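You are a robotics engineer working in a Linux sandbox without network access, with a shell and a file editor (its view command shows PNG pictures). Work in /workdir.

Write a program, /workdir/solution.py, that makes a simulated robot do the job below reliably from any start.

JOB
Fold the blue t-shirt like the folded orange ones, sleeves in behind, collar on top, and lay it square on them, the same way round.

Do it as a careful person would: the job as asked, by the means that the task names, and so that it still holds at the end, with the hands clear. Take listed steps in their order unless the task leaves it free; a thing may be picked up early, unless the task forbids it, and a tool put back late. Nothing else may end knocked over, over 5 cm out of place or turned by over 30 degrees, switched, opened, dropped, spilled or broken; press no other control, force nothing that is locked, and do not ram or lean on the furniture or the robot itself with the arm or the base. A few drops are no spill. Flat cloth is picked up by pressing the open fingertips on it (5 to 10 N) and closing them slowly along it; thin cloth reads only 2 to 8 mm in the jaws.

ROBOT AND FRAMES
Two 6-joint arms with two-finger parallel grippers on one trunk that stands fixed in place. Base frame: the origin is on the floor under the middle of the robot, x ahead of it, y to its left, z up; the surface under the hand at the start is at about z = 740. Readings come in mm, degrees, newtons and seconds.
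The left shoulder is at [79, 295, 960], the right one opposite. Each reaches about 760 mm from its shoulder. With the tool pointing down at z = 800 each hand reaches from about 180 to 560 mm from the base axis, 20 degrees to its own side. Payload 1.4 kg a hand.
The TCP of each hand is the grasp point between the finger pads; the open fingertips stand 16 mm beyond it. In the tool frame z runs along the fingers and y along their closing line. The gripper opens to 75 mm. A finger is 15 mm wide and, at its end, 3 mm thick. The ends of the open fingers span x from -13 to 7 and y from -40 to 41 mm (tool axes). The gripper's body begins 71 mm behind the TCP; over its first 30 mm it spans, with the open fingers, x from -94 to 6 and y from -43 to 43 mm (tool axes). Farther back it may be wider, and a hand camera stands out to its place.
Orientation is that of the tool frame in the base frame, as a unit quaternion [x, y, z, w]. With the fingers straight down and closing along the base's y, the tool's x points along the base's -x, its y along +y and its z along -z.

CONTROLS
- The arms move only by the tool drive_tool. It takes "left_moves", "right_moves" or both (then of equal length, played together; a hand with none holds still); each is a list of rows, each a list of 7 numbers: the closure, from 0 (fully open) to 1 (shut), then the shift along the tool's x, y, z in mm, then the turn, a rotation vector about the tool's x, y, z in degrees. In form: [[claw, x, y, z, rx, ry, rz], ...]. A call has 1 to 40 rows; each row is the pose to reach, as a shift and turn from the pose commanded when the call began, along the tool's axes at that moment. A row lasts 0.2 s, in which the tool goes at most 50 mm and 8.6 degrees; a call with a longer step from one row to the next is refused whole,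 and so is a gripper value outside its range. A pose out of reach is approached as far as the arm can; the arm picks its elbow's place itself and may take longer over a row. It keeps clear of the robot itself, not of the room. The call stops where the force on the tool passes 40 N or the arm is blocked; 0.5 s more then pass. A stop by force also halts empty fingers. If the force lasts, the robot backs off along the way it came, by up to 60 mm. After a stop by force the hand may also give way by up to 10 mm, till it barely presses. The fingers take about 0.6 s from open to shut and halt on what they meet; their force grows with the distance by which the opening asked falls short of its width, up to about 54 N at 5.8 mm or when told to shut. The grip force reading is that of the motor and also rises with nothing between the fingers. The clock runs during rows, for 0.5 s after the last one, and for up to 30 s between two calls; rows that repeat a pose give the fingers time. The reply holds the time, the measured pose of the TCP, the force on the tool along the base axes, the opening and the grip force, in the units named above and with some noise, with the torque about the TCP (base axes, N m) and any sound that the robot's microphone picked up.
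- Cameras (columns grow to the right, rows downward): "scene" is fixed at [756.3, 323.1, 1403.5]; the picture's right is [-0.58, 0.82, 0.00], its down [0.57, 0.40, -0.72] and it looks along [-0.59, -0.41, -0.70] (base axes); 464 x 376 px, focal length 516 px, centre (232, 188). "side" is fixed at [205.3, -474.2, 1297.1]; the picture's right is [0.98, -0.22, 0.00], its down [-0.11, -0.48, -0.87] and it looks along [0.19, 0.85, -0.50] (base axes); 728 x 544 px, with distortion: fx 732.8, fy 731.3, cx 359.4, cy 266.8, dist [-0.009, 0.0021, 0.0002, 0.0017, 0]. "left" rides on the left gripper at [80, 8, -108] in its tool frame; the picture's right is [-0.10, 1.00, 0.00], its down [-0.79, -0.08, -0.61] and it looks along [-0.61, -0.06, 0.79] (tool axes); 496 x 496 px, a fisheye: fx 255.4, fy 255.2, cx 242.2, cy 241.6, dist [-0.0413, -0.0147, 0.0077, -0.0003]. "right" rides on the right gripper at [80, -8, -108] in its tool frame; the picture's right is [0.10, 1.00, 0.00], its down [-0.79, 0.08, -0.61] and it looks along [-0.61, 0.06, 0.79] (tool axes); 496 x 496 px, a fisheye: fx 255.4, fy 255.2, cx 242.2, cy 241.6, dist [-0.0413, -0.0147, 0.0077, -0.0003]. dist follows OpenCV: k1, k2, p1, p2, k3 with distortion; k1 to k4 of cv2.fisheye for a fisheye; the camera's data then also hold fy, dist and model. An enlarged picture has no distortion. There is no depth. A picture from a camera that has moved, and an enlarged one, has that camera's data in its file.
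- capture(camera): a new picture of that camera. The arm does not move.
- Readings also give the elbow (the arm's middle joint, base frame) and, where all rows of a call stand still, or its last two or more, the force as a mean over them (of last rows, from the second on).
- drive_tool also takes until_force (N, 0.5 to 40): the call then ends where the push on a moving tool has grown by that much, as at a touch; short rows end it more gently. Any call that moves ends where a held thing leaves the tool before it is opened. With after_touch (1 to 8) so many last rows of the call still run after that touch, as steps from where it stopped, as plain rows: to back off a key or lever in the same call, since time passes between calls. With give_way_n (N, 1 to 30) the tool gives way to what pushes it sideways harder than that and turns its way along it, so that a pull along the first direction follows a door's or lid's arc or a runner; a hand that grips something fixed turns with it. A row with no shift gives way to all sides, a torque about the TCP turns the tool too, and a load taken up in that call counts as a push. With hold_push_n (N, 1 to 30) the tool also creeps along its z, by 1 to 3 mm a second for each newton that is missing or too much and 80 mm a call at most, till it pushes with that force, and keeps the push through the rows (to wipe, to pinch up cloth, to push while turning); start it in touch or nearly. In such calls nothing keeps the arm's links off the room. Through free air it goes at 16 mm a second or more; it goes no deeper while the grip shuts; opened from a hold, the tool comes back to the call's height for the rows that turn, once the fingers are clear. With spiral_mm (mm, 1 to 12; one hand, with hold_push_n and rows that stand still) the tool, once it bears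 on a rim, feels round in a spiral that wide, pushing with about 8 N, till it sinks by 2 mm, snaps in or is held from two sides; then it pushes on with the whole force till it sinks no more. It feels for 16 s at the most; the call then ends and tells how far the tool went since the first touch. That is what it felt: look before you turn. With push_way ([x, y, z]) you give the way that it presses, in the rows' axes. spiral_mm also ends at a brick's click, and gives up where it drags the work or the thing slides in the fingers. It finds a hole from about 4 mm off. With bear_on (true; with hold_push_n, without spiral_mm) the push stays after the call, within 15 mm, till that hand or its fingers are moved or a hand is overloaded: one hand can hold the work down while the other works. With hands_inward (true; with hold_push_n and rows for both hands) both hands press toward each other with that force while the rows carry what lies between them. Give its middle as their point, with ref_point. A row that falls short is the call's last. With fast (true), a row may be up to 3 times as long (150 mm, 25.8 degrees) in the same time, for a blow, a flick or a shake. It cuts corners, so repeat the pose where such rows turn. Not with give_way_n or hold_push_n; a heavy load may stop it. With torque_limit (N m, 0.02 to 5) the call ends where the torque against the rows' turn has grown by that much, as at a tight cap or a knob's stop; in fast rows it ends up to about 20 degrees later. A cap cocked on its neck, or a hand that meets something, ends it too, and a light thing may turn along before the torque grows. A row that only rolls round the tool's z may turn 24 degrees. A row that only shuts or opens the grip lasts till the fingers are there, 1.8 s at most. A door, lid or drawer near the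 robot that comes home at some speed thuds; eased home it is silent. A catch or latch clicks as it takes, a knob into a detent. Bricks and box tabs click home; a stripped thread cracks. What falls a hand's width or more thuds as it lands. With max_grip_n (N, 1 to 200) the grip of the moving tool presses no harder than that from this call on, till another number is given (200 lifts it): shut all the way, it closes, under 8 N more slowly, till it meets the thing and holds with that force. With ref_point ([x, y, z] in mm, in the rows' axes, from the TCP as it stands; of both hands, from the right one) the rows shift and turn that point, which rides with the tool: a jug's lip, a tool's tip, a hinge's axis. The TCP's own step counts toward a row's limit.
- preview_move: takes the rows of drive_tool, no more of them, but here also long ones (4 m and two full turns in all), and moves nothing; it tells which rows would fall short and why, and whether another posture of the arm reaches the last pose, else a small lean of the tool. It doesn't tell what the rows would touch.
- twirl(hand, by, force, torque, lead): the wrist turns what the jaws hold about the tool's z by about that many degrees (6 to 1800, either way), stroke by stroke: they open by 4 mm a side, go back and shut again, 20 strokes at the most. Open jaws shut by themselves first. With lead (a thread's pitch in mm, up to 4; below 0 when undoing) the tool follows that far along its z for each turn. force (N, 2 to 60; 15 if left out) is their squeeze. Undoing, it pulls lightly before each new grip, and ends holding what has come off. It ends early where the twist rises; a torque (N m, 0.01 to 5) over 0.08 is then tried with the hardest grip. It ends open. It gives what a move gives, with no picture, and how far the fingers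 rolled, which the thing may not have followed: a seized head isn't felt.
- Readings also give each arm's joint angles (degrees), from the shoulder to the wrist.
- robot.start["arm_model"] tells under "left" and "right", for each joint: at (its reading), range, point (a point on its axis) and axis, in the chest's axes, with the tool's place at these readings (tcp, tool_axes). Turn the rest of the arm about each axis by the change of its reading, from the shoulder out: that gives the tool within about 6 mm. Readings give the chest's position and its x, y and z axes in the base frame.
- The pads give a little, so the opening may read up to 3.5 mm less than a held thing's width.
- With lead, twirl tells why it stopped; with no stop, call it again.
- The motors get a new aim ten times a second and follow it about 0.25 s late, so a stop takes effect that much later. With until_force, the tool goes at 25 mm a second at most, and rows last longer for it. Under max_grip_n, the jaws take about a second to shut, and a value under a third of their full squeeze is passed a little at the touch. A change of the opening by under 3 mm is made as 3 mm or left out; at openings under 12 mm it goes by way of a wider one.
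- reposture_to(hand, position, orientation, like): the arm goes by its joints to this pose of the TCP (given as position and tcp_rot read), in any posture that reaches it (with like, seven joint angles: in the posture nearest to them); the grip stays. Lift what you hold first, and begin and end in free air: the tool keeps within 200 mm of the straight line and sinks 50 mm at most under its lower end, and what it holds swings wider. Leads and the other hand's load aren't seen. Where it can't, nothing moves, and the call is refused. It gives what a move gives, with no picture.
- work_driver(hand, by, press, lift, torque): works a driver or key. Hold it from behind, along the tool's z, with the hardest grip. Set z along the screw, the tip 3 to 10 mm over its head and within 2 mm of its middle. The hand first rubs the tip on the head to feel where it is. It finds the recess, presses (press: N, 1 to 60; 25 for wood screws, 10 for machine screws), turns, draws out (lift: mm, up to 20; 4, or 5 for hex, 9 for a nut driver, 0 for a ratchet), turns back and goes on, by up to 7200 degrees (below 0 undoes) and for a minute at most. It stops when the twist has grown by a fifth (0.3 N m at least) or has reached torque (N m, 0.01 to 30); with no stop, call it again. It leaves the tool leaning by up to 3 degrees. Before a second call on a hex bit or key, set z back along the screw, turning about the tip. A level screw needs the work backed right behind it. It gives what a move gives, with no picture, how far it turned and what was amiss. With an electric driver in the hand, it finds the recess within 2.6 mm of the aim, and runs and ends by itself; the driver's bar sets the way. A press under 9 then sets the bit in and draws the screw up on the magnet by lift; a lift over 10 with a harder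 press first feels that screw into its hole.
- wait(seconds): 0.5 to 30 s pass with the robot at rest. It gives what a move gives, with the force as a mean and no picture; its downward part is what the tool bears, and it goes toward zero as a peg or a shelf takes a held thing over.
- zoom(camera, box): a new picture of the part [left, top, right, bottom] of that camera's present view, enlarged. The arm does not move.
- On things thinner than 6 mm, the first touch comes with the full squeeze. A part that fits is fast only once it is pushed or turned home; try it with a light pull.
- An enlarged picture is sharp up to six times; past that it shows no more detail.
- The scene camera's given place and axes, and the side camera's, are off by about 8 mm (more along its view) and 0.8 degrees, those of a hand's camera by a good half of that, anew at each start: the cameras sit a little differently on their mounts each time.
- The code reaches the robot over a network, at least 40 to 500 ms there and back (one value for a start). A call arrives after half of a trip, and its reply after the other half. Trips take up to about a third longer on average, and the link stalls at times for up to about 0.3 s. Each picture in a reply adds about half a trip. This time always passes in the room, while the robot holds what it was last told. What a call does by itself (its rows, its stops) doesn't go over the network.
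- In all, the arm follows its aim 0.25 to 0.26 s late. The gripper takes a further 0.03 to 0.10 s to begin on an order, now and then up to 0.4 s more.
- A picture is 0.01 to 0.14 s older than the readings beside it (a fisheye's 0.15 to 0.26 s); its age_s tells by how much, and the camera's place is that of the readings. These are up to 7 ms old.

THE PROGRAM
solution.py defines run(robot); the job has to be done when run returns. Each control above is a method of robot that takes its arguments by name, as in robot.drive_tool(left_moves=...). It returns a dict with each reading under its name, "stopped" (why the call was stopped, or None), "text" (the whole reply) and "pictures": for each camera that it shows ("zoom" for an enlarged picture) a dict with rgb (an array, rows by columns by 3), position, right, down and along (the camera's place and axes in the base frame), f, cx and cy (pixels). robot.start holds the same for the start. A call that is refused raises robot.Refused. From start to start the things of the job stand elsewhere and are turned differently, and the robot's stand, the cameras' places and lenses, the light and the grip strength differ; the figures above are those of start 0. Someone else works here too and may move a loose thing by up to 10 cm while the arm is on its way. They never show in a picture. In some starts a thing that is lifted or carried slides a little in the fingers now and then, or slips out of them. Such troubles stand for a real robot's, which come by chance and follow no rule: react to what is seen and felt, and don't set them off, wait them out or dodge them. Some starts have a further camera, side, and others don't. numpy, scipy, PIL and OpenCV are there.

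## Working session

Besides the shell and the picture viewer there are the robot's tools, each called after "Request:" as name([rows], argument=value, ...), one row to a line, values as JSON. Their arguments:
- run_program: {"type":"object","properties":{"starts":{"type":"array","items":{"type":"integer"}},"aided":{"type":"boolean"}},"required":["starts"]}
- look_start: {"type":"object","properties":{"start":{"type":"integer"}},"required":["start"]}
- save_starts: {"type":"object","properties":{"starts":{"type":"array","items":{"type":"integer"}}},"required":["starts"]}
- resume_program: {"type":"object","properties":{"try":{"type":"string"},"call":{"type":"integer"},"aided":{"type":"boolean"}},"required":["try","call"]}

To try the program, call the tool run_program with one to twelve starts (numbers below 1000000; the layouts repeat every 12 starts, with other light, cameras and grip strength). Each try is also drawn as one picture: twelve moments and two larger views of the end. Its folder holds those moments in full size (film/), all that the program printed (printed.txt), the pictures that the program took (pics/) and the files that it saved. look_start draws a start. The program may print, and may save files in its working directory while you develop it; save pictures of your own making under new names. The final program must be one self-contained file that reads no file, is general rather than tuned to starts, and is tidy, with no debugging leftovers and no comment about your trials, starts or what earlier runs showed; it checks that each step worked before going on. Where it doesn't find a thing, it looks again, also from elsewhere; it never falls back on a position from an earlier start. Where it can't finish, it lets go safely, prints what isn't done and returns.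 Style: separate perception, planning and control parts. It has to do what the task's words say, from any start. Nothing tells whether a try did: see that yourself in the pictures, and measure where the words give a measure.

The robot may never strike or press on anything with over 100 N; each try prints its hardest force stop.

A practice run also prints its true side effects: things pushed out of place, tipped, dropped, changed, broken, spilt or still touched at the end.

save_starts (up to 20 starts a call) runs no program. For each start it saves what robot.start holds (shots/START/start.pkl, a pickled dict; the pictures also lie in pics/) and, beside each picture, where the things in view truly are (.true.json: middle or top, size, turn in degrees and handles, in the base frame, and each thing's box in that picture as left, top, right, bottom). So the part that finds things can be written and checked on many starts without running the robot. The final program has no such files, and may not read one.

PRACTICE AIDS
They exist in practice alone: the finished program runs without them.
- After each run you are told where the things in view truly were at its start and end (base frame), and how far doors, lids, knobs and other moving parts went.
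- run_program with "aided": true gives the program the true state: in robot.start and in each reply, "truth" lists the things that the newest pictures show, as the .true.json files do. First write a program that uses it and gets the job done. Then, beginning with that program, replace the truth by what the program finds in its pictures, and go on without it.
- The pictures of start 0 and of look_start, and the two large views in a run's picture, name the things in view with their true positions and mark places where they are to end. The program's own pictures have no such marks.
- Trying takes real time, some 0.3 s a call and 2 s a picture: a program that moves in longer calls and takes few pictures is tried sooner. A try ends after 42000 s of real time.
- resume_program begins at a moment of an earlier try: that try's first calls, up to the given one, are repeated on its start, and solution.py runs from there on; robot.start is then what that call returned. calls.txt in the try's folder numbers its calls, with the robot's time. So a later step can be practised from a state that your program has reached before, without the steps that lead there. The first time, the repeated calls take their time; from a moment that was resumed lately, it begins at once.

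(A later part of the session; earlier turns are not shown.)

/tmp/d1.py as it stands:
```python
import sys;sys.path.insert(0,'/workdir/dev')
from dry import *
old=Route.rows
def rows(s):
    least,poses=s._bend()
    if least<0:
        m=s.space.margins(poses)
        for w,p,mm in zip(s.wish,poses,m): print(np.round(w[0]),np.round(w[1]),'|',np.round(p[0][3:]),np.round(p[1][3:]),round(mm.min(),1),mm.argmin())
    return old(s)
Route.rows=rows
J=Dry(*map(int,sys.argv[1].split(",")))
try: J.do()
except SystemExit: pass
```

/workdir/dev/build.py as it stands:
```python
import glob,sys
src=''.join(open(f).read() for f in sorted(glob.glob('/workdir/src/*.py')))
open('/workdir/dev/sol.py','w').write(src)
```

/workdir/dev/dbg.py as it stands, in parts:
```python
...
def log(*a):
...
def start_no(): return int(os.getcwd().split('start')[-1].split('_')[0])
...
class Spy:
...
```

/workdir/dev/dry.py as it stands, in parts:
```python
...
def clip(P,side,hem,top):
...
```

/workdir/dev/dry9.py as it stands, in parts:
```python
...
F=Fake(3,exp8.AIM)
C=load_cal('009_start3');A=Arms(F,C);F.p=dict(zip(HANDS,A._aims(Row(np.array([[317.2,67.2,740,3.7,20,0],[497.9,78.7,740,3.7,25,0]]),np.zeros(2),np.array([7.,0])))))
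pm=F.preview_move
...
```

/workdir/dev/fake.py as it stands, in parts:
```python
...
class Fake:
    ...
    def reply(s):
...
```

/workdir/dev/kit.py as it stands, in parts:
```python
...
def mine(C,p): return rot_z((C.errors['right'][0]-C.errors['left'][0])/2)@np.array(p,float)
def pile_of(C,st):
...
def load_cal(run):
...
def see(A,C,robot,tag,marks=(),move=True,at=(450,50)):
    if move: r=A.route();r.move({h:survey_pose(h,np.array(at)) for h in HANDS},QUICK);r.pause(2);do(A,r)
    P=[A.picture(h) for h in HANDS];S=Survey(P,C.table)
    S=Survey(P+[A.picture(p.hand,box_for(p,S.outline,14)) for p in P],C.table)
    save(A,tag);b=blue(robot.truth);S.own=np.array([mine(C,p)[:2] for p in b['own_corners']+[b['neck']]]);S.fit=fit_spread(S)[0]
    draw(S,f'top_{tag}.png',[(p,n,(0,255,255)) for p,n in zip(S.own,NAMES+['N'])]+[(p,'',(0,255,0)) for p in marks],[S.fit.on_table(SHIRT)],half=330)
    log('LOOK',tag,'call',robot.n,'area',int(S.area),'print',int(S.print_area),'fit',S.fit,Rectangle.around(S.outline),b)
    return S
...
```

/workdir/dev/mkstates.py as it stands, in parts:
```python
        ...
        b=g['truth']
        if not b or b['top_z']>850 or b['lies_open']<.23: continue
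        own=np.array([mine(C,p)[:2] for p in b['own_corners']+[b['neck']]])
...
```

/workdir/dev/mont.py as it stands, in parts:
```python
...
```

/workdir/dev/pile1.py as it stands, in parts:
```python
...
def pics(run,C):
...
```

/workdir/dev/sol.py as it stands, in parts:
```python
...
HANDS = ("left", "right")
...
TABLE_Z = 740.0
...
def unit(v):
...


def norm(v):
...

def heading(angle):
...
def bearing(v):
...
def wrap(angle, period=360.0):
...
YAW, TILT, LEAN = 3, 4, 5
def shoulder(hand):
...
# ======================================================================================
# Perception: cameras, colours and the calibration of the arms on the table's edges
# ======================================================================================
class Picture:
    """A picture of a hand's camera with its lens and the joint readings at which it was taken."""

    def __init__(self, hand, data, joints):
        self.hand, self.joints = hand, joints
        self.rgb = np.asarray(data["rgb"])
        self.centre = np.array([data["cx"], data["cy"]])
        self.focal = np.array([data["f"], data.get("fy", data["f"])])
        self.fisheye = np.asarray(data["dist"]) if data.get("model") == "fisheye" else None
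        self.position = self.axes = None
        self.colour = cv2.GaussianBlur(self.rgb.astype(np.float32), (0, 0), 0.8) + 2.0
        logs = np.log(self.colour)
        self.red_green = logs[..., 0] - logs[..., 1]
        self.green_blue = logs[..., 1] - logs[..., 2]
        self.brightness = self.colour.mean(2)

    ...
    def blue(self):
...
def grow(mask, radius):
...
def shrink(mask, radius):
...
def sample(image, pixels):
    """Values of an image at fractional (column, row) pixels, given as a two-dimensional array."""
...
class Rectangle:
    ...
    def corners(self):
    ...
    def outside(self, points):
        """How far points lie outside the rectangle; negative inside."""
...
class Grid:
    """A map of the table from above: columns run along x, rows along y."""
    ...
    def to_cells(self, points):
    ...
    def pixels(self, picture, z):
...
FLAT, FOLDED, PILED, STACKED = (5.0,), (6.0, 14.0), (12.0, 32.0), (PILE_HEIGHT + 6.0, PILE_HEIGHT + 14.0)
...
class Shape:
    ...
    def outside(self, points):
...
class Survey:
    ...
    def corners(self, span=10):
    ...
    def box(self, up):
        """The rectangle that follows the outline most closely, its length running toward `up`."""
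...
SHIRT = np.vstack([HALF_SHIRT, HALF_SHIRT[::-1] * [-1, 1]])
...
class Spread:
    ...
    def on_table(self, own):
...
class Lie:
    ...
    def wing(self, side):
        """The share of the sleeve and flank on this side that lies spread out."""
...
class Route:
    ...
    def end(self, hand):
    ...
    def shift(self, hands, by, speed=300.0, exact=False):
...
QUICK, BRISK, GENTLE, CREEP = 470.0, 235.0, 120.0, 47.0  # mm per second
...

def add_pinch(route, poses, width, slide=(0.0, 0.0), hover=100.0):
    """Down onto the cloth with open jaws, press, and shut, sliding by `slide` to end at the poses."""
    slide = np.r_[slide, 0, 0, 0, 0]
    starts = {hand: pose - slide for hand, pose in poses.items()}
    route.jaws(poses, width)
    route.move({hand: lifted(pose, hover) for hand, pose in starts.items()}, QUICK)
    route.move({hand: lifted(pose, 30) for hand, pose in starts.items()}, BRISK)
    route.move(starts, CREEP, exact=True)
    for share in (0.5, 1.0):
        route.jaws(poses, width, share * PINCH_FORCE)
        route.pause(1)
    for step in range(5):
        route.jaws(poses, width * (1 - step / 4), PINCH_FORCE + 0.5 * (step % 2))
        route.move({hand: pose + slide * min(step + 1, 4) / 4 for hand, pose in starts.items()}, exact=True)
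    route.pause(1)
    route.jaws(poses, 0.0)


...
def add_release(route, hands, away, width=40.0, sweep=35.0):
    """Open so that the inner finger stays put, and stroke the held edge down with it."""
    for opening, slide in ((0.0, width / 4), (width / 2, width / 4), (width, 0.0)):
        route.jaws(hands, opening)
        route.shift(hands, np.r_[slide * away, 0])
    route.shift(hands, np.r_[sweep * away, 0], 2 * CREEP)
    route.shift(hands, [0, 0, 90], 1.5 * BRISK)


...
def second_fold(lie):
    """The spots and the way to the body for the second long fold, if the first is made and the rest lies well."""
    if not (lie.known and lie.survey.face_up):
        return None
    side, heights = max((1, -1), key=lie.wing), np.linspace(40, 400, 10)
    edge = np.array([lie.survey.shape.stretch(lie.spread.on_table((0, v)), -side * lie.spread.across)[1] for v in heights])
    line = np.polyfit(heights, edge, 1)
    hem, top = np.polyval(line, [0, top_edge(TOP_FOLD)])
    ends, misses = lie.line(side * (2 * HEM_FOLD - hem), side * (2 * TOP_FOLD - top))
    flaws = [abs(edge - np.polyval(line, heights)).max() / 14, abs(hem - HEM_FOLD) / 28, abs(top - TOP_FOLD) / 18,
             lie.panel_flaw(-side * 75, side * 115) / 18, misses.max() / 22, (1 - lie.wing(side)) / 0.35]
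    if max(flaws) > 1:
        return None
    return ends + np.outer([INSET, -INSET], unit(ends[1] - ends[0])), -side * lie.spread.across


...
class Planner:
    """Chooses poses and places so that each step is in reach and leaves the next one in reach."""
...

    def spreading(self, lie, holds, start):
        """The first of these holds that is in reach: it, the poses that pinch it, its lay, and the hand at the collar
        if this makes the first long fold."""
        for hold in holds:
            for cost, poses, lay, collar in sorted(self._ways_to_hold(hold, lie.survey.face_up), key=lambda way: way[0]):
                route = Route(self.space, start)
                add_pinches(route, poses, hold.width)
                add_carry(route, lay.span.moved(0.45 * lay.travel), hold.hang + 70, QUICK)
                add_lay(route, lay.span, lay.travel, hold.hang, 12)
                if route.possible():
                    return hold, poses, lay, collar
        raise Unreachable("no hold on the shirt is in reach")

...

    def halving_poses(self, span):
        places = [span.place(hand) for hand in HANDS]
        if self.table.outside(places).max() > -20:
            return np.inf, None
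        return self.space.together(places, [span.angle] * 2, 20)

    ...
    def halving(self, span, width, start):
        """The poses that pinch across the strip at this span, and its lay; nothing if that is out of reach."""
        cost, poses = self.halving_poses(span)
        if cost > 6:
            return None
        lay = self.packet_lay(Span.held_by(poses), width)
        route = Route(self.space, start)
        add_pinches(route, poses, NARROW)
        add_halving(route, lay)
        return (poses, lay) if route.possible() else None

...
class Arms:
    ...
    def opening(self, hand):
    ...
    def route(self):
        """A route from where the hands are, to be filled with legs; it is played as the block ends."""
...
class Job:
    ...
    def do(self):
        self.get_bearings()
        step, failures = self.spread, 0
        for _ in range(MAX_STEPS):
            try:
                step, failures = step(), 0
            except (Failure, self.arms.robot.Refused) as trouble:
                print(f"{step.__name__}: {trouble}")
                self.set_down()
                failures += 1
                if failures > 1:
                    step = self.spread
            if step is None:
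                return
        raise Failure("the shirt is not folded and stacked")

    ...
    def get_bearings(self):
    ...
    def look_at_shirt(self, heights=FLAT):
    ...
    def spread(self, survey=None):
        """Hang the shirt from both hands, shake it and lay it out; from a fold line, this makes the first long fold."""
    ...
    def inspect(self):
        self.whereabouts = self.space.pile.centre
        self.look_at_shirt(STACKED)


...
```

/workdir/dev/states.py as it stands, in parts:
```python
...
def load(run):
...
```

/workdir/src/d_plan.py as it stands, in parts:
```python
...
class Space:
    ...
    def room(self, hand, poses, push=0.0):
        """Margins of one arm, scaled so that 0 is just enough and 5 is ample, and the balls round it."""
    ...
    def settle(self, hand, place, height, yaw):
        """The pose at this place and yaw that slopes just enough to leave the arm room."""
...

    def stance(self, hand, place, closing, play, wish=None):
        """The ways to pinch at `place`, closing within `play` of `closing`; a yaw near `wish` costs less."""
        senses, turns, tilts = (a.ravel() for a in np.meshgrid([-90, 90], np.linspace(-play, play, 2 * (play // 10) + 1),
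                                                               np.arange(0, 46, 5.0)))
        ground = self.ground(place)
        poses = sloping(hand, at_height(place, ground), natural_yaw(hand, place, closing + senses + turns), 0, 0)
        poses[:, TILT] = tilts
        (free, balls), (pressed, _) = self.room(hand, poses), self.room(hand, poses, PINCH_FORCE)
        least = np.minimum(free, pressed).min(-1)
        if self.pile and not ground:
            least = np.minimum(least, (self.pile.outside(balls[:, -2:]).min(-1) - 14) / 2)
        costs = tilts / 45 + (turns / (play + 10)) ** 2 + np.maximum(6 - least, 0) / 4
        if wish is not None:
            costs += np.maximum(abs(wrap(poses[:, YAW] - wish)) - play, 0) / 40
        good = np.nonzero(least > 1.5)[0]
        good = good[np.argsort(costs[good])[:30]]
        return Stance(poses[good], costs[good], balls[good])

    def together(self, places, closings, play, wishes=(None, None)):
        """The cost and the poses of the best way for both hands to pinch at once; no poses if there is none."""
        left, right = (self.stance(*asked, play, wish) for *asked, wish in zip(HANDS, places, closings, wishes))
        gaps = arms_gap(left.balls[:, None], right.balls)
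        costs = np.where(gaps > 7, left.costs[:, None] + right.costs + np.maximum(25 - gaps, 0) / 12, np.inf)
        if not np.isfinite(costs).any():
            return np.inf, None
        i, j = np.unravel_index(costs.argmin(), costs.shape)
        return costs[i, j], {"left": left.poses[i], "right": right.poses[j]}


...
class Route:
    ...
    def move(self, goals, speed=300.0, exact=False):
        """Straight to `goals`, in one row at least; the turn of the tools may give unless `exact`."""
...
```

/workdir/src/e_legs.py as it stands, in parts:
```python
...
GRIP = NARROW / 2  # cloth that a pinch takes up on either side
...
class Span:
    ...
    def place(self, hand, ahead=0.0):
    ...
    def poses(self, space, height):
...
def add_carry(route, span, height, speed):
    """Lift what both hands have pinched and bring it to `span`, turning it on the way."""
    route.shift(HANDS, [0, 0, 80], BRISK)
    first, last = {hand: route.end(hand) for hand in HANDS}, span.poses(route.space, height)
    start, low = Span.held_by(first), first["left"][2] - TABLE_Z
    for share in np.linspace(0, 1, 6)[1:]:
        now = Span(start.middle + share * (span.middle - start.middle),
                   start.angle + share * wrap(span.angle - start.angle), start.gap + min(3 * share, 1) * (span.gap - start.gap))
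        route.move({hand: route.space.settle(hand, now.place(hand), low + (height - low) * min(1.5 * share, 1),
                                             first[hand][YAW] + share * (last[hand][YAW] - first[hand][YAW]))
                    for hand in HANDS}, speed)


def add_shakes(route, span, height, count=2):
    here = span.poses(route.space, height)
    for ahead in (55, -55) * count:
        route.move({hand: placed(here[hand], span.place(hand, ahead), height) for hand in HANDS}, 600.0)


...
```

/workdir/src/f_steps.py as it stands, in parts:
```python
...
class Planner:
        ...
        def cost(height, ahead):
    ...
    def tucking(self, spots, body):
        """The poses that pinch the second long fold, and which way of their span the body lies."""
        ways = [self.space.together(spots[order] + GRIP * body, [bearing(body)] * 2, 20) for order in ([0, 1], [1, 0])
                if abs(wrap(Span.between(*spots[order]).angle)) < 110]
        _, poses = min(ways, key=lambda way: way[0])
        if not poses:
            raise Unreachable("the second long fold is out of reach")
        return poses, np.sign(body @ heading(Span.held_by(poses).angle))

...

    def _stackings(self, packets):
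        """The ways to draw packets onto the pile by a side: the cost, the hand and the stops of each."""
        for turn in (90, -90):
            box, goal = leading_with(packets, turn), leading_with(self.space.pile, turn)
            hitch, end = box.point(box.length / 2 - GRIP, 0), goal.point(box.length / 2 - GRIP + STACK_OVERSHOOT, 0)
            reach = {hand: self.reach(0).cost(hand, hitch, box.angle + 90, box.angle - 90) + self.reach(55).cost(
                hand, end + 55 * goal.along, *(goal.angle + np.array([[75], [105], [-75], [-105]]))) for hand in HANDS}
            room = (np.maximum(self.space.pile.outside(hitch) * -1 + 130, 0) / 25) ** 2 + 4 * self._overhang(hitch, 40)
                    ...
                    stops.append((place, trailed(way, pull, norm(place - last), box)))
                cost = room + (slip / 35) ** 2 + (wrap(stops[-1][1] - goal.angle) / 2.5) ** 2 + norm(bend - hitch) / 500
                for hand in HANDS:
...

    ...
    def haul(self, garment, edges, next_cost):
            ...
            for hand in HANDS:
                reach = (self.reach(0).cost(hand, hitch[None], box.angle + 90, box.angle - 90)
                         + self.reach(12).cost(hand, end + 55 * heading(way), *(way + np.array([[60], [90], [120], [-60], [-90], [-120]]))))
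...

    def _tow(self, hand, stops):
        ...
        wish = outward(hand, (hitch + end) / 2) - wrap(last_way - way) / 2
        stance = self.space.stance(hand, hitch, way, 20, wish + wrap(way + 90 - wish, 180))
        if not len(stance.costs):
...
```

```bash
cd /workdir; python3 - <<'E'
p='src/e_legs.py';s=open(p).read()
a=s.index("        route.move({hand: route.space.settle(hand, now.place(hand), low");b=s.index("def add_shakes")
s=s[:a]+'''        poses = {hand: route.space.settle(hand, now.place(hand), low + (height - low) * min(1.5 * share, 1),
                                          first[hand][YAW] + share * (last[hand][YAW] - first[hand][YAW]))
                 for hand in HANDS}
        for hand, pose in poses.items():
            pose[TILT] += max(first[hand][TILT] - pose[TILT], 0) * (1 - share ** 2)
        route.move(poses, speed)


'''+s[b:]
open(p,'w').write(s)
p='src/d_plan.py';s=open(p).read()
s=s.replace("def stance(self, hand, place, closing, play, wish=None):","def stance(self, hand, place, closing, play, wish=None, slide=(0.0, 0.0)):")
s=s.replace('''        least = np.minimum(free, pressed).min(-1)
''','''        least = np.minimum(free, pressed).min(-1)
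        if any(slide):
            least = np.minimum(least, self.room(hand, poses - np.r_[slide, 0, 0, 0, 0])[0].min(-1))
''')
s=s.replace("def together(self, places, closings, play, wishes=(None, None)):","def together(self, places, closings, play, wishes=(None, None), slide=(0.0, 0.0)):")
s=s.replace("self.stance(*asked, play, wish) for","self.stance(*asked, play, wish, slide) for")
open(p,'w').write(s)
p='src/f_steps.py';s=open(p).read()
s=s.replace("[bearing(body)] * 2, 20) for order in ([0, 1], [1, 0])\n                if","[bearing(body)] * 2, 20, slide=GRIP * body)\n                for order in ([0, 1], [1, 0]) if")
s=s.replace("stance = self.space.stance(hand, hitch, way, 20, wish + wrap(way + 90 - wish, 180))","stance = self.space.stance(hand, hitch, way, 20, wish + wrap(way + 90 - wish, 180), -GRIP * heading(way))")
s=s.replace("norm(bend - hitch) / 500","norm(bend - hitch) / 160")
s=s.replace('''            reach = {hand: self.reach(0).cost(hand, hitch, box.angle + 90, box.angle - 90) + self.reach(55).cost(''','''            reach = {hand: self._hitch_cost(hand, hitch, box.angle) + self.reach(55).cost(''')
s=s.replace("reach = (self.reach(0).cost(hand, hitch[None], box.angle + 90, box.angle - 90)","reach = (self._hitch_cost(hand, hitch[None], box.angle)")
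s=s.replace('''    def _stackings(self''','''    def _hitch_cost(self, hand, hitch, way):
        return np.maximum(*(self.reach(0).cost(hand, hitch + out * heading(way), way + 90, way - 90) for out in (0, GRIP)))

    def _stackings(self''')
open(p,'w').write(s)
E
python3 dev/build.py; (python3 dev/dry.py /tmp/a.png 0,1,1 0,-1,1 1,1,1 1,-1,1 2,1,1 2,-1,1 3,-1,0 3,1,1 4,-1,1 4,1,1  6,1,1 6,-1,1 > /tmp/a.txt 2>&1 & python3 dev/dry.py /tmp/b.png 7,1,1 7,-1,1 8,1,1 8,-1,1 9,1,1 9,-1,1 10,1,1 10,-1,1 11,1,1 11,-1,1 > /tmp/b.txt 2>&1; wait); cat /tmp/a.txt /tmp/b.txt | grep -v '^      pinch\|home\|tucked\|fold 0\|  time' | cut -c1-170
```

```text
Traceback (most recent call last):
  File "/workdir/dev/sol.py", line 1513, in route
    self.play(route.rows())
              ~~~~~~~~~~^^
  File "/workdir/dev/sol.py", line 923, in rows
    raise Unreachable("the arms have no room for this move")
sol.Unreachable: the arms have no room for this move
LAYOUT 0,1,1
   packet [480.  20.] -10.0 238.5 2.5 [-90. -90.]
   tow right [553.7 -70.6] -100 -> [ 549.2 -412.2] -93 pile -3
LAYOUT 0,-1,1
   packet [540.  60.] -20.0 213.5 2.6 [90. 90.]
   tow right [597.1 -40. ] -110 -> [ 549.2 -412.5] -94 pile -3
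LAYOUT 1,1,1
   packet [340. -60.] -5.0 238.5 4.1 [-90. -90.]
   tow right [ 421.1 -144.1] -95 -> [ 460.1 -466.3] -81 pile 9
LAYOUT 1,-1,1
   packet [320. -40.] -10.0 238.5 4.5 [90. 90.]
   tow right [ 393.6 -128.7] -100 -> [ 460.1 -466.4] -80 pile 9
LAYOUT 2,1,1
   packet [ 480. -100.] -10.0 238.5 1.7 [-90. -90.]
   tow right [ 554.  -189.8] -100 -> [ 469.  -493.6] -107 pile -17
LAYOUT 2,-1,1
   packet [ 500. -100.] -5.0 213.5 2.0 [ 90. 100.]
   tow right [ 581.2 -181.9] -95 -> [ 468.9 -493.8] -107 pile -17
LAYOUT 3,-1,0
   packet [440. 160.] -25.0 238.5 3.5 [90. 90.]
   tow right [488.4  55.5] -115 -> [ 427.5 -418.1] -94 pile -5
LAYOUT 3,1,1
   packet [380. -20.] -5.0 238.5 2.8 [-90. -90.]
   tow right [ 461.1 -104.1] -95 -> [ 427.5 -418.2] -94 pile -5
LAYOUT 4,-1,1
   tow left [ 416.  -130.7] 105 -> [416.3 109.3] 97 pile -69
   packet [ 440. -220.] -5.0 213.5 4.6 [70. 90.]
   tow right [ 521.3 -301.9] -95 -> [  55.1 -610.8] -158 pile -69
LAYOUT 4,1,1
   tow left [ 412.6 -119.9] 105 -> [412.4  30.1] 99 pile -69
   packet [ 340. -340.] 0.0 213.5 4.2 [260. 280.]
   tow right [ 428.  -417.1] -90 -> [  55.2 -610.8] -158 pile -69
LAYOUT 6,1,1
   packet [ 500. -160.] 10.0 238.5 1.6 [280. 270.]
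   tow right [ 600.2 -220.4] -80 -> [ 519.7 -539.2] -103 pile -14
LAYOUT 6,-1,1
spread: the arms have no room for this move
   SET DOWN
LAYOUT 7,1,1
   packet [400. -80.] -15.0 238.5 2.4 [270. 270.]
   tow right [ 465.3 -176.6] -105 -> [ 406.3 -501.9] -102 pile -12
LAYOUT 7,-1,1
   packet [ 380. -100.] -5.0 238.5 3.0 [ 90. 100.]
   tow right [ 461.2 -181.9] -95 -> [ 406.3 -502. ] -101 pile -12
LAYOUT 8,1,1
   tow left [426.1 -40.1] 95 -> [436.4  19. ] 92 pile -32
   packet [ 340. -220.] -30.0 213.5 3.6 [260. 270.]
   tow right [ 378.4 -330. ] -120 -> [  62.7 -770.7] -122 pile -32
LAYOUT 8,-1,1
   tow left [ 396.2 -130.8] 105 -> [431.7 136.9] 92 pile -32
   packet [ 340. -220.] -30.0 213.5 3.2 [90. 80.]
   tow right [ 378.8 -328.4] -120 -> [  62.5 -771. ] -122 pile -32
LAYOUT 9,1,1
   packet [520. -60.] 0.0 238.5 1.7 [-90. -90.]
   tow right [ 607.8 -135.8] -90 -> [ 468.7 -440.2] -115 pile -25
LAYOUT 9,-1,1
   packet [540. -40.] -5.0 213.5 1.9 [90. 90.]
   tow right [ 621.2 -121.9] -95 -> [ 468.7 -440.3] -116 pile -25
LAYOUT 10,1,1
   packet [320. 240.] 20.0 238.5 5.3 [-90. -80.]
   tow right [429.2 197.7] -70 -> [ 501.4 -412.5] -66 pile 24
LAYOUT 10,-1,1
   packet [320. 240.] -15.0 238.5 4.7 [90. 90.]
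   tow right [385.4 145.4] -105 -> [ 501.5 -412.6] -67 pile 24
LAYOUT 11,1,1
   packet [580.  40.] -15.0 188.5 3.6 [-90.  80.]
   tow right [645.3 -56.6] -105 -> [ 544.8 -362.4] -110 pile -20
LAYOUT 11,-1,1
   packet [560.  40.] -10.0 213.5 1.6 [90. 90.]
   tow right [633.6 -48.7] -100 -> [ 544.7 -362.7] -109 pile -20
```

```bash
cd /workdir; python3 /tmp/d1.py 6,-1,1 2>&1 | tail -75 | awk 'NR<6 || $(NF-1)<4 || NR%6==0'
```

```text
Traceback (most recent call last):
  File "/workdir/dev/sol.py", line 1513, in route
    self.play(route.rows())
              ~~~~~~~~~~^^
  File "/tmp/d1.py", line 9, in rows
    return old(s)
[ 377.  377. 1147.   85.   11.  -33.] [ 342.  -25. 1147.   85.   29.  -27.] | [ 85.  11. -34.] [ 85.  29. -27.] 9.8 3
[ 377.  377. 1147.   85.   11.  -33.] [ 342.  -25. 1147.   85.   29.  -27.] | [ 85.  11. -34.] [ 85.  29. -27.] 9.9 3
[ 197.  398. 1097.   85.   29.  -34.] [ 161.  -15. 1097.   85.   29.   -8.] | [ 85.  29. -34.] [85. 29. -8.] 10.5 3
[327. 387. 975.  85.   7. -14.] [291. -27. 975.  85.  10.  -5.] | [ 85.   7. -14.] [85. 10. -5.] 17.3 11
[478. 374. 816.  85.   1.  -2.] [442. -40. 816.  85.   1.  -1.] | [86.  1. -2.] [85.  2. -1.] 21.2 11
[578. 365. 748.  85.   0.   0.] [542. -48. 748.  85.   8.  -4.] | [103.  -7.  -0.] [85. 18. -4.] 6.6 2
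[613. 362. 778.  85.   0.   0.] [577. -52. 778.  85.   8.  -4.] | [107. -12.  -7.] [92. 26. -6.] 1.7 10
[613. 362. 808.  85.   0.   0.] [577. -52. 808.  85.   8.  -4.] | [102.  -9. -10.] [104.  30. -10.] 2.5 10
[613. 362. 838.  85.   0.   0.] [577. -52. 838.  85.   8.  -4.] | [101.  -9. -11.] [109.  36. -11.] -1.5 10
   SET DOWN
```

```bash
cd /workdir; python3 - <<'E'
p='src/e_legs.py';s=open(p).read()
s=s.replace('''    route.shift(hands, [0, 0, 90], 1.5 * BRISK)
''','''    route.shift(hands, [0, 0, 30], BRISK)
    route.move({hand: withdrawn(hand, route.end(hand), 60) for hand in hands}, 1.5 * BRISK)
''')
s=s.replace('''def add_pinch(route''','''def withdrawn(hand, pose, rise):
    """Higher by `rise`, and nearer to the shoulder if the arm is stretched."""
    out = pose[:2] - shoulder(hand)[:2]
    return pose + np.r_[-unit(out) * np.clip(norm(out) - 480, 0, rise), rise, 0, 0, 0]


def add_pinch(route''',1)
open(p,'w').write(s)
E
cat > dev/trial.py <<'E'
"""dev wrapper: runs the job with logs, drawings and saved states"""
from dbg import *
import sol
from sol import *
from kit import mine
def mosaic(pictures,centre,z,half=380,cell=1.5):
    g=Grid(centre-half,centre+half,cell);best=np.full(g.shape,-1e9);im=np.zeros((*g.shape,3),np.float32)
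    for p in pictures:
        px=g.pixels(p,z);ok=sample(~grow(shrink(p.robot(),2),4),px)>.9
        w=np.where(ok,-norm(g.points-p.position[:2])*(1 if p.fisheye is not None else .3),-1e8);u=w>best;im[u]=sample(p.rgb,px)[u];best[u]=w[u]
    im=np.clip(im*1.25,0,255).astype(np.uint8)[...,::-1].transpose(1,0,2)[::-1,::-1].copy()
    return im,lambda P:np.round(g.shape[0]-1-g.to_cells(np.asarray(P)[...,:2])[...,::-1]).astype(np.int32)
def slim(p): return dict(hand=p.hand,joints=p.joints,rgb=p.rgb,cx=p.centre[0],cy=p.centre[1],f=p.focal[0],fy=p.focal[1],dist=p.fisheye,model='fisheye' if p.fisheye is not None else '',position=p.position,axes=p.axes)
def fat(d):
    p=Picture(d['hand'],d,d['joints']);p.position,p.axes=d['position'],d['axes'];return p
def f0(x): return np.round(x).astype(int).tolist()
def rect(r): return f'c{f0(r.centre)} a{r.angle:.1f} L{r.length:.0f} W{r.width:.0f}'
class View:
    "the newest top view, drawn on as plans are made"
    im=None
    @classmethod
    def save(c):
        if c.im is not None: cv2.imwrite(c.name,c.im)
    @classmethod
    def poly(c,P,col=(0,0,255),closed=True):
        if c.im is not None: cv2.polylines(c.im,[c.T(P)],closed,col,1);c.save()
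    @classmethod
    def mark(c,p,t='',col=(0,255,0)):
        if c.im is not None: q=tuple(c.T(p).tolist());cv2.circle(c.im,q,3,col,-1);cv2.putText(c.im,t,(q[0]+5,q[1]-3),0,.45,col,1);c.save()
    @classmethod
    def text(c,t):
        if c.im is not None: c.line+=16;cv2.putText(c.im,t,(4,c.line),0,.5,(0,0,0),3);cv2.putText(c.im,t,(4,c.line),0,.5,(255,255,255),1);c.save()
_Survey=sol.Survey
class Survey(_Survey):
    def __init__(s,pictures,*a): super().__init__(pictures,*a);s.pictures=pictures
sol.Survey=Survey
def wrapfn(owner,name,after):
    old=getattr(owner,name)
    def new(*a,**k): t=time.time();r=old(*a,**k);after(r,*a,**k);return r
    setattr(owner,name,new)
def said(*a): log('>>',*a)
def _lie(r,s,survey):
    said('lie score',round(s.spread.score),'origin',f0(s.spread.origin),'angle',round(s.spread.angle),'wings',round(s.wing(1),2),round(s.wing(-1),2),'face',survey.face_up);View.poly(s.spread.on_table(SHIRT));View.text(f'fit {s.spread.score:.0f}')
wrapfn(sol.Lie,'__init__',_lie)
def _spreading(r,s,lie,holds,start):
    h,poses,lay,col=r;said('HOLD',h.kind,round(h.cost,1),'rank',[id(x) for x in holds].index(id(h)),'gap',round(norm(h.spots[0]-h.spots[1])),'slack',h.slack,'lay',f0(lay.span.middle),lay.span.angle,round(lay.travel),round(lay.cost,1),col,'| first',[(x.kind,round(float(x.cost),1)) for x in holds[:5]]);View.text(f'{h.kind} {h.cost:.1f} {col or ""} {lay.travel:.0f}')
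wrapfn(sol.Planner,'spreading',_spreading)
wrapfn(sol.Planner,'packet_lay',lambda r,*a:said('packet lay',f0(r.span.middle),r.span.angle,round(r.travel),round(r.cost,1),f0(r.span.yaws)))
wrapfn(sol.Planner,'halving_poses',lambda r,s,span:None)
wrapfn(_Survey,'box',lambda r,s,up:(said('box',rect(r),'ragged',round(r.outside(s.outline).max()),round(r.outside(s.outline).min())),View.poly(r.corners(),(0,255,255)),View.text(rect(r))))
class Trial(Job):
    def __init__(s,robot):
        super().__init__(robot);s.robot=robot;s.k=0;s.step='start'
    def survey(s,poses,colour,heights):
        S=super().survey(poses,colour,heights);s.k+=1;b=blue(s.robot.truth);tag=f'{s.k:02d}_{s.step}_{colour.__name__}'
        pickle.dump(dict(pictures=[slim(p) for p in S.pictures],table=s.calibration.table,heights=heights,truth=s.robot.truth,pile=s.space.pile,laid=s.laid,yaw=bearing(mine(s.calibration,[1,0,0])),call=s.robot.n),open(f'look_{tag}.pkl','wb'))
        small=heights!=FLAT and s.step!='halve'
        View.im,View.T=mosaic(S.pictures,S.centre if S.found else np.array([450,0.]),TABLE_Z+heights[-1],*((200,.8) if small else (375,1.5)));View.name=f'top_{tag}.png';View.line=0;View.text(f's{start_no()} {tag}')
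        if S.found: View.poly(S.outline,(255,255,255))
        if colour is Picture.blue:
            if s.space.pile: View.poly(s.space.pile.corners(),(0,128,255))
            if b and 'own_corners' in b:
                for p,n in zip(b['own_corners']+[b['neck']],['H0','H1','S0','S1','N']): View.mark(mine(s.calibration,p),n,(0,255,255))
        said('LOOK',tag,'area',int(S.area),'print',int(S.print_area),'cut',S.cut_off,'centre',f0(S.centre) if S.found else None,{k:v for k,v in (b or {}).items() if k in('lies_open','top_z')});return S
    def pinch(s,poses,*a):
        for h,p in poses.items(): View.mark(p,h[0].upper())
        try: super().pinch(poses,*a)
        finally: said('pinch',*[(h[0],f0(p[[0,1,3,4]]),'err',f0((s.arms.pose(h)-p)[:3]),s.arms.opening(h)) for h,p in poses.items()])
    def pull_taut(s,span,height): r=super().pull_taut(span,height);said('taut',round(span.gap),'->',round(r));return r
    def tow(s,t):
        said('tow',t.hand,[(f0(p),round(h),round(float(w))) for p,h,w in t.stops]);View.poly(np.array([p for p,_,_ in t.stops]),(0,255,0),False);super().tow(t)
    def look_at_pile(s,*a): super().look_at_pile(*a);said('pile',rect(s.space.pile))
    def set_down(s): said('SET DOWN',traceback.format_exc(limit=-2));super().set_down()
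    def store(s,name):
        d={k:v for k,v in s.__dict__.items() if k not in('arms','robot','planner','space')};d.update(aims=s.arms.aims,row=s.arms.row,pile=s.space.pile,next=name)
        pickle.dump(d,open(f'state_{s.robot.n:03d}_{name}.pkl','wb'))
def stepper(name):
    def step(s,*a):
        if not a: s.store(name)
        s.step=name;said('STEP',name,'call',s.robot.n,'t',s.arms.reply['time_s']);return getattr(Job,name)(s,*a)
    step.__name__=name;setattr(Trial,name,step)
for n in STEPS: stepper(n)
class Timeout(BaseException): pass
def trial(robot,state=None,limit=7200,cls=None):
    robot=Spy(robot);job=(cls or Trial)(robot);sol.print=lambda *a:said('PRINT',*a);t0=time.time();store=job.store
    def timed(name):
        store(name)
        if time.time()-t0>limit and name=='spread': raise Timeout
    job.store=timed
    try:
        if state:
            d=pickle.load(open(f'/workdir/runs/{state}.pkl','rb'));job.calibration=job.arms.calibration=job.space.calibration=d.pop('calibration')
            job.arms.aims,job.arms.row,job.space.pile,first=(d.pop(k) for k in('aims','row','pile','next'));job.__dict__.update(d);job.planner=Planner(job.space);robot.n=int(state.split('state_')[1][:3])
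            job.go_on(getattr(job,first))
        else: job.do()
        said('DONE')
    except Timeout: said('TIMEOUT')
    except Exception: said('FAILED',traceback.format_exc())
    said('END',robot.truth);print(open('log.txt').read().count('STEP'),'steps',[l for l in open('log.txt') if l.startswith('>> ') and l[3:7] in('DONE','TIME','FAIL')])
E
python3 - <<'E'
p='/workdir/src/h_job.py';s=open(p).read()
s=s.replace('''        self.get_bearings()
        step, failures = self.spread, 0
''','''        self.get_bearings()
        self.go_on(self.spread)

    def go_on(self, step):
        failures = 0
''')
open(p,'w').write(s)
p='/workdir/dev/trial.py';s=open(p).read()
s=s.replace("for n in STEPS: stepper(n)","for n in ('spread','tuck','halve','stack','inspect'): stepper(n)")
open(p,'w').write(s)
p='/workdir/src/h_job.py';s=open(p).read()
s=s.replace('''        self.look_at_shirt(STACKED)
''','''        survey = self.look_at_shirt(STACKED)
        survey.box(self.space.pile.along)
''')
open(p,'w').write(s)
p='/workdir/src/f_steps.py';s=open(p).read()
s=s.replace("    if max(flaws) > 1:\n","    print('flaws', np.round(flaws, 2), round(hem), round(top))  # DEV\n    if max(flaws) > 1:\n")
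open(p,'w').write(s)
E
python3 dev/build.py; cat dev/build.py; python3 dev/dry.py /tmp/a.png 6,-1,1
```

```text
import glob,sys
src=''.join(open(f).read() for f in sorted(glob.glob('/workdir/src/*.py')))
open('/workdir/dev/sol.py','w').write(src)
LAYOUT 6,-1,1
 home [300. 160.] -5.0 385.0 3.1
   fold 0.0 rank 0 lay [540. 160.] -5.0 -362.25 1.2 right [array([86.3,  0. ]), array([86.3, 20. ])]
      pinch [566. 359.  86.   0.] [540. -47.  86.  20.]
flaws [0.1 0.2 0.2 0.1 0.1 0. ] 100 108
      pinch [418. 375.  85.   0.] [370. -32.  85.   0.]
   tucked
   packet [ 500. -100.] -10.0 213.5 1.9 [90. 90.]
      pinch [550. 157.  -5.  15.] [380. 172.  -5.  40.]
      pinch [ 574. -189.  -10.   15.]
   tow right [ 573.6 -188.7] -100 -> [ 519.6 -539.4] -104 pile -14
  time 13 sim 63
```

```bash
cd /workdir; mkdir -p /tmp/t_start3; cd /tmp/t_start3; cat > /tmp/d3.py <<'E'
import sys;sys.path.insert(0,'/workdir/dev')
import dry,trial,sol,dbg
from trial import *
class D2(dry.Dry,Trial):
    def store(s,n): pass
J=D2(4,1,1);J.robot=type('R',(),dict(n=0,truth=None))
sol.print=lambda *a:said('PRINT',*a)
J.do()
# real pictures through the wrapper's survey
import kit,pile1
E
python3 /tmp/d3.py 2>&1 | tail -5; cat log.txt | cut -c1-200; sed -n 1,20p /workdir/dev/pile1.py; ls /workdir/runs/016_start3
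```

```text
   tow left [ 412.6 -119.9] 105 -> [412.4  30.1] 99 pile -69
   packet [ 340. -340.] 0.0 213.5 4.2 [260. 280.]
      pinch [ 361. -186.   -1.   35.] [ 530. -158.   19.   10.]
      pinch [ 428. -417.    0.    0.]
   tow right [ 428.  -417.1] -90 -> [  55.2 -610.8] -158 pile -69
>> STEP spread call 0 t 0.0
>> lie score 1158 origin [471, -254] angle 100 wings 1.0 0.61 face True
>> HOLD fold 0.0 rank 0 gap 408 slack False lay [540, -300] 15.0 -362 5.1 left | first [('fold', 0.0), ('fold', 1.4), ('seam', 1.5), ('seam', 1.5), ('seam', 1.5)]
>> pinch ('l', [541, -51, -81, 35], 'err', [-25, 22, -41], 5.0) ('r', [603, -454, -71, 30], 'err', [-26, 11, -35], 5.0)
>> STEP tuck call 0 t 16.4
>> lie score 1070 origin [459, -304] angle 105 wings 0.0 1.0 face True
>> PRINT flaws [0.1 0.2 0.3 0.1 0.1 0. ] 100 110
>> pinch ('l', [341, -140, -75, 15], 'err', [-12, 19, -27], 5.0) ('r', [457, -533, -75, 0], 'err', [-10, 2, -22], 5.0)
>> STEP halve call 0 t 28.2
>> box c[465, -314] a105.1 L458 W202 ragged 8 -6
>> tow left [([413, -120], 16, 105), ([413, -105], 16, 104), ([413, -60], 16, 102), ([412, -15], 16, 101), ([412, 30], 16, 99)]
>> pinch ('l', [413, -120, 15, 30], 'err', [-19, 16, -32], 5.0)
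>> STEP halve call 0 t 38.2
>> box c[445, -169] a99.3 L458 W202 ragged 9 -7
>> packet lay [340, -340] 0.0 214 4.2 [260, 280]
>> pinch ('l', [361, -186, -1, 35], 'err', [-19, 22, -37], 5.0) ('r', [530, -158, 19, 10], 'err', [0, 0, 0], 5.0)
>> STEP stack call 0 t 55.6
>> box c[428, -341] a0.1 L232 W207 ragged 8 -7
>> tow right [([428, -417], 0, -90), ([406, -438], 45, -94), ([377, -465], 85, -99), ([226, -608], 85, -127), ([185, -609], 85, -134), ([115, -610], 63, -147), ([55, -611], 55, -158)]
>> pinch ('r', [428, -417, 0, 0], 'err', [-5, 3, -16], 5.0)
>> STEP inspect call 0 t 69.8
>> box c[126, -584] a-68.4 L231 W207 ragged 9 -7
import sys,glob;sys.path.insert(0,'/workdir/dev')
from kit import *
def pics(run,C):
    out=[]
    for f in sorted(glob.glob(f'/workdir/runs/{run}/shot_*.pkl')):
        d=pickle.load(open(f,'rb'))
        if d['cam'] in HANDS: p=C.locate(Picture(d['cam'],d['pic'],np.delete(np.array(d['read'][d['cam']+'_joint angles']),2)));p.name=f.split('shot_')[1][:-4];out.append(p)
    return out
if __name__=='__main__':
  for st in range(12):
    run=f'013_start{st}';C=load_cal(run);T=pile_of(C,st);print('start',st)
    for p in pics(run,C):
        S=Survey([p],C.table,Picture.orange,PILED)
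        if S.found and not S.cut_off and S.face_up:
            B=S.box(S.centre-S.print_centre);R=Rectangle.around(S.outline).facing(B.along)
            if norm(p.position[:2]-B.centre)<480: print('  ',p.name,int(norm(p.position[:2]-B.centre)),T.local(B.centre),round(wrap(B.angle-T.angle),1),int(B.length),int(B.width),'|',T.local(R.centre),round(wrap(R.angle-T.angle),1),int(R.length),int(R.width),'print',B.local(S.print_centre))
aim_1.pkl
aim_2.pkl
calls.pkl
calls.txt
film
film.png
grip_left.png
grip_right.png
log.txt
mid_scene.png
pics
pile_2_left.png
pile_2_right.png
pile_2_scene.png
printed.txt
shot_003_left_z.pkl
shot_004_right_z.pkl
shot_009_left.pkl
shot_010_right.pkl
shot_011_left_z.pkl
shot_012_right_z.pkl
shot_017_scene_z.pkl
shot_022_left.pkl
shot_023_left_z.pkl
shot_024_right.pkl
shot_025_right_z.pkl
shot_026_scene_z.pkl
solution.py
top_1.png
```

```bash
cd /tmp/t_start3; rm -f log.txt; cat > /tmp/d4.py <<'E'
import sys;sys.path.insert(0,'/workdir/dev')
from trial import *
import kit,pile1,fake
C=kit.load_cal('009_start3');P=pile1.pics('016_start3',C);P={p.name:p for p in P};print(list(P))
J=Trial(Spy(fake.Fake(3)));J.calibration=J.arms.calibration=J.space.calibration=C;J.space.pile=kit.pile_of(C,3);J.planner=Planner(J.space)
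for a,hs,step in((('009_left','010_right','011_left_z','012_right_z'),FOLDED,'stack'),(('022_left','024_right','023_left_z','025_right_z'),STACKED,'inspect')):
    J.step=step;J.take_pictures=lambda poses:[P[a[0]],P[a[1]]];J.arms.picture=lambda h,box:P[a[2+HANDS.index(h)]]
    S=J.survey({},Picture.blue,hs);S.box(S.centre-S.print_centre)
J.store('stack')
E
python3 /tmp/d4.py; cat log.txt; ls; python3 /workdir/dev/mont.py /tmp/m.png 2 500 top_*.png
```

```text
['003_left_z', '004_right_z', '009_left', '010_right', '011_left_z', '012_right_z', '022_left', '023_left_z', '024_right', '025_right_z']
>> LOOK 01_stack_blue area 54768 print 6925 cut False centre [433, -16] {'top_z': 820.0, 'lies_open': 0.2}
>> box c[429, -17] a1.8 L229 W237 ragged 15 -15
>> LOOK 02_inspect_blue area 54931 print 5200 cut False centre [428, -321] {'top_z': 820.0, 'lies_open': 0.2}
>> box c[429, -324] a-4.1 L209 W256 ragged 34 -18
log.txt
look_01_stack_blue.pkl
look_02_inspect_blue.pkl
state_000_stack.pkl
top_01_stack_blue.png
top_02_inspect_blue.pngTraceback (most recent call last):
  File "/tmp/d4.py", line 9, in <module>
    J.store('stack')
    ~~~~~~~^^^^^^^^^
  File "/workdir/dev/trial.py", line 76, in store
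    pickle.dump(d,open(f'state_{s.robot.n:03d}_{name}.pkl','wb'))
    ~~~~~~~~~~~^^^^^^^^^^^^^^^^^^^^^^^^^^^^^^^^^^^^^^^^^^^^^^^^^^
_pickle.PicklingError: Can't pickle <function <lambda> at 0x7f9cc6e0dbc0>: attribute lookup <lambda> on __main__ failed
```

View /tmp/m.png

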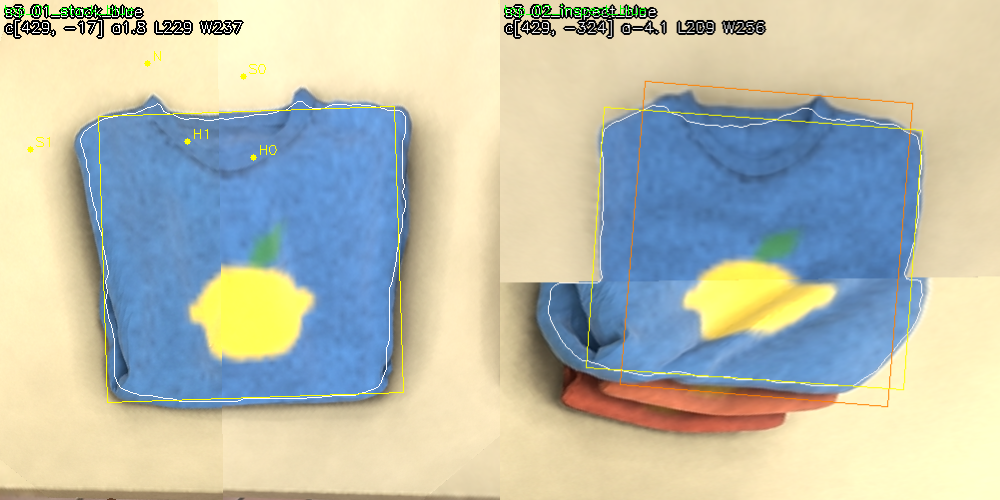

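```bash
cd /workdir; cat > solution.py <<'E'
import sys
sys.path.insert(0,'/workdir/dev')
import trial,sol
def run(robot):
    sol.STACK_LIFT=(85.,62.)[trial.start_no()%2]
    trial.trial(robot,limit=5000)
E
```

```text
(no output)
```

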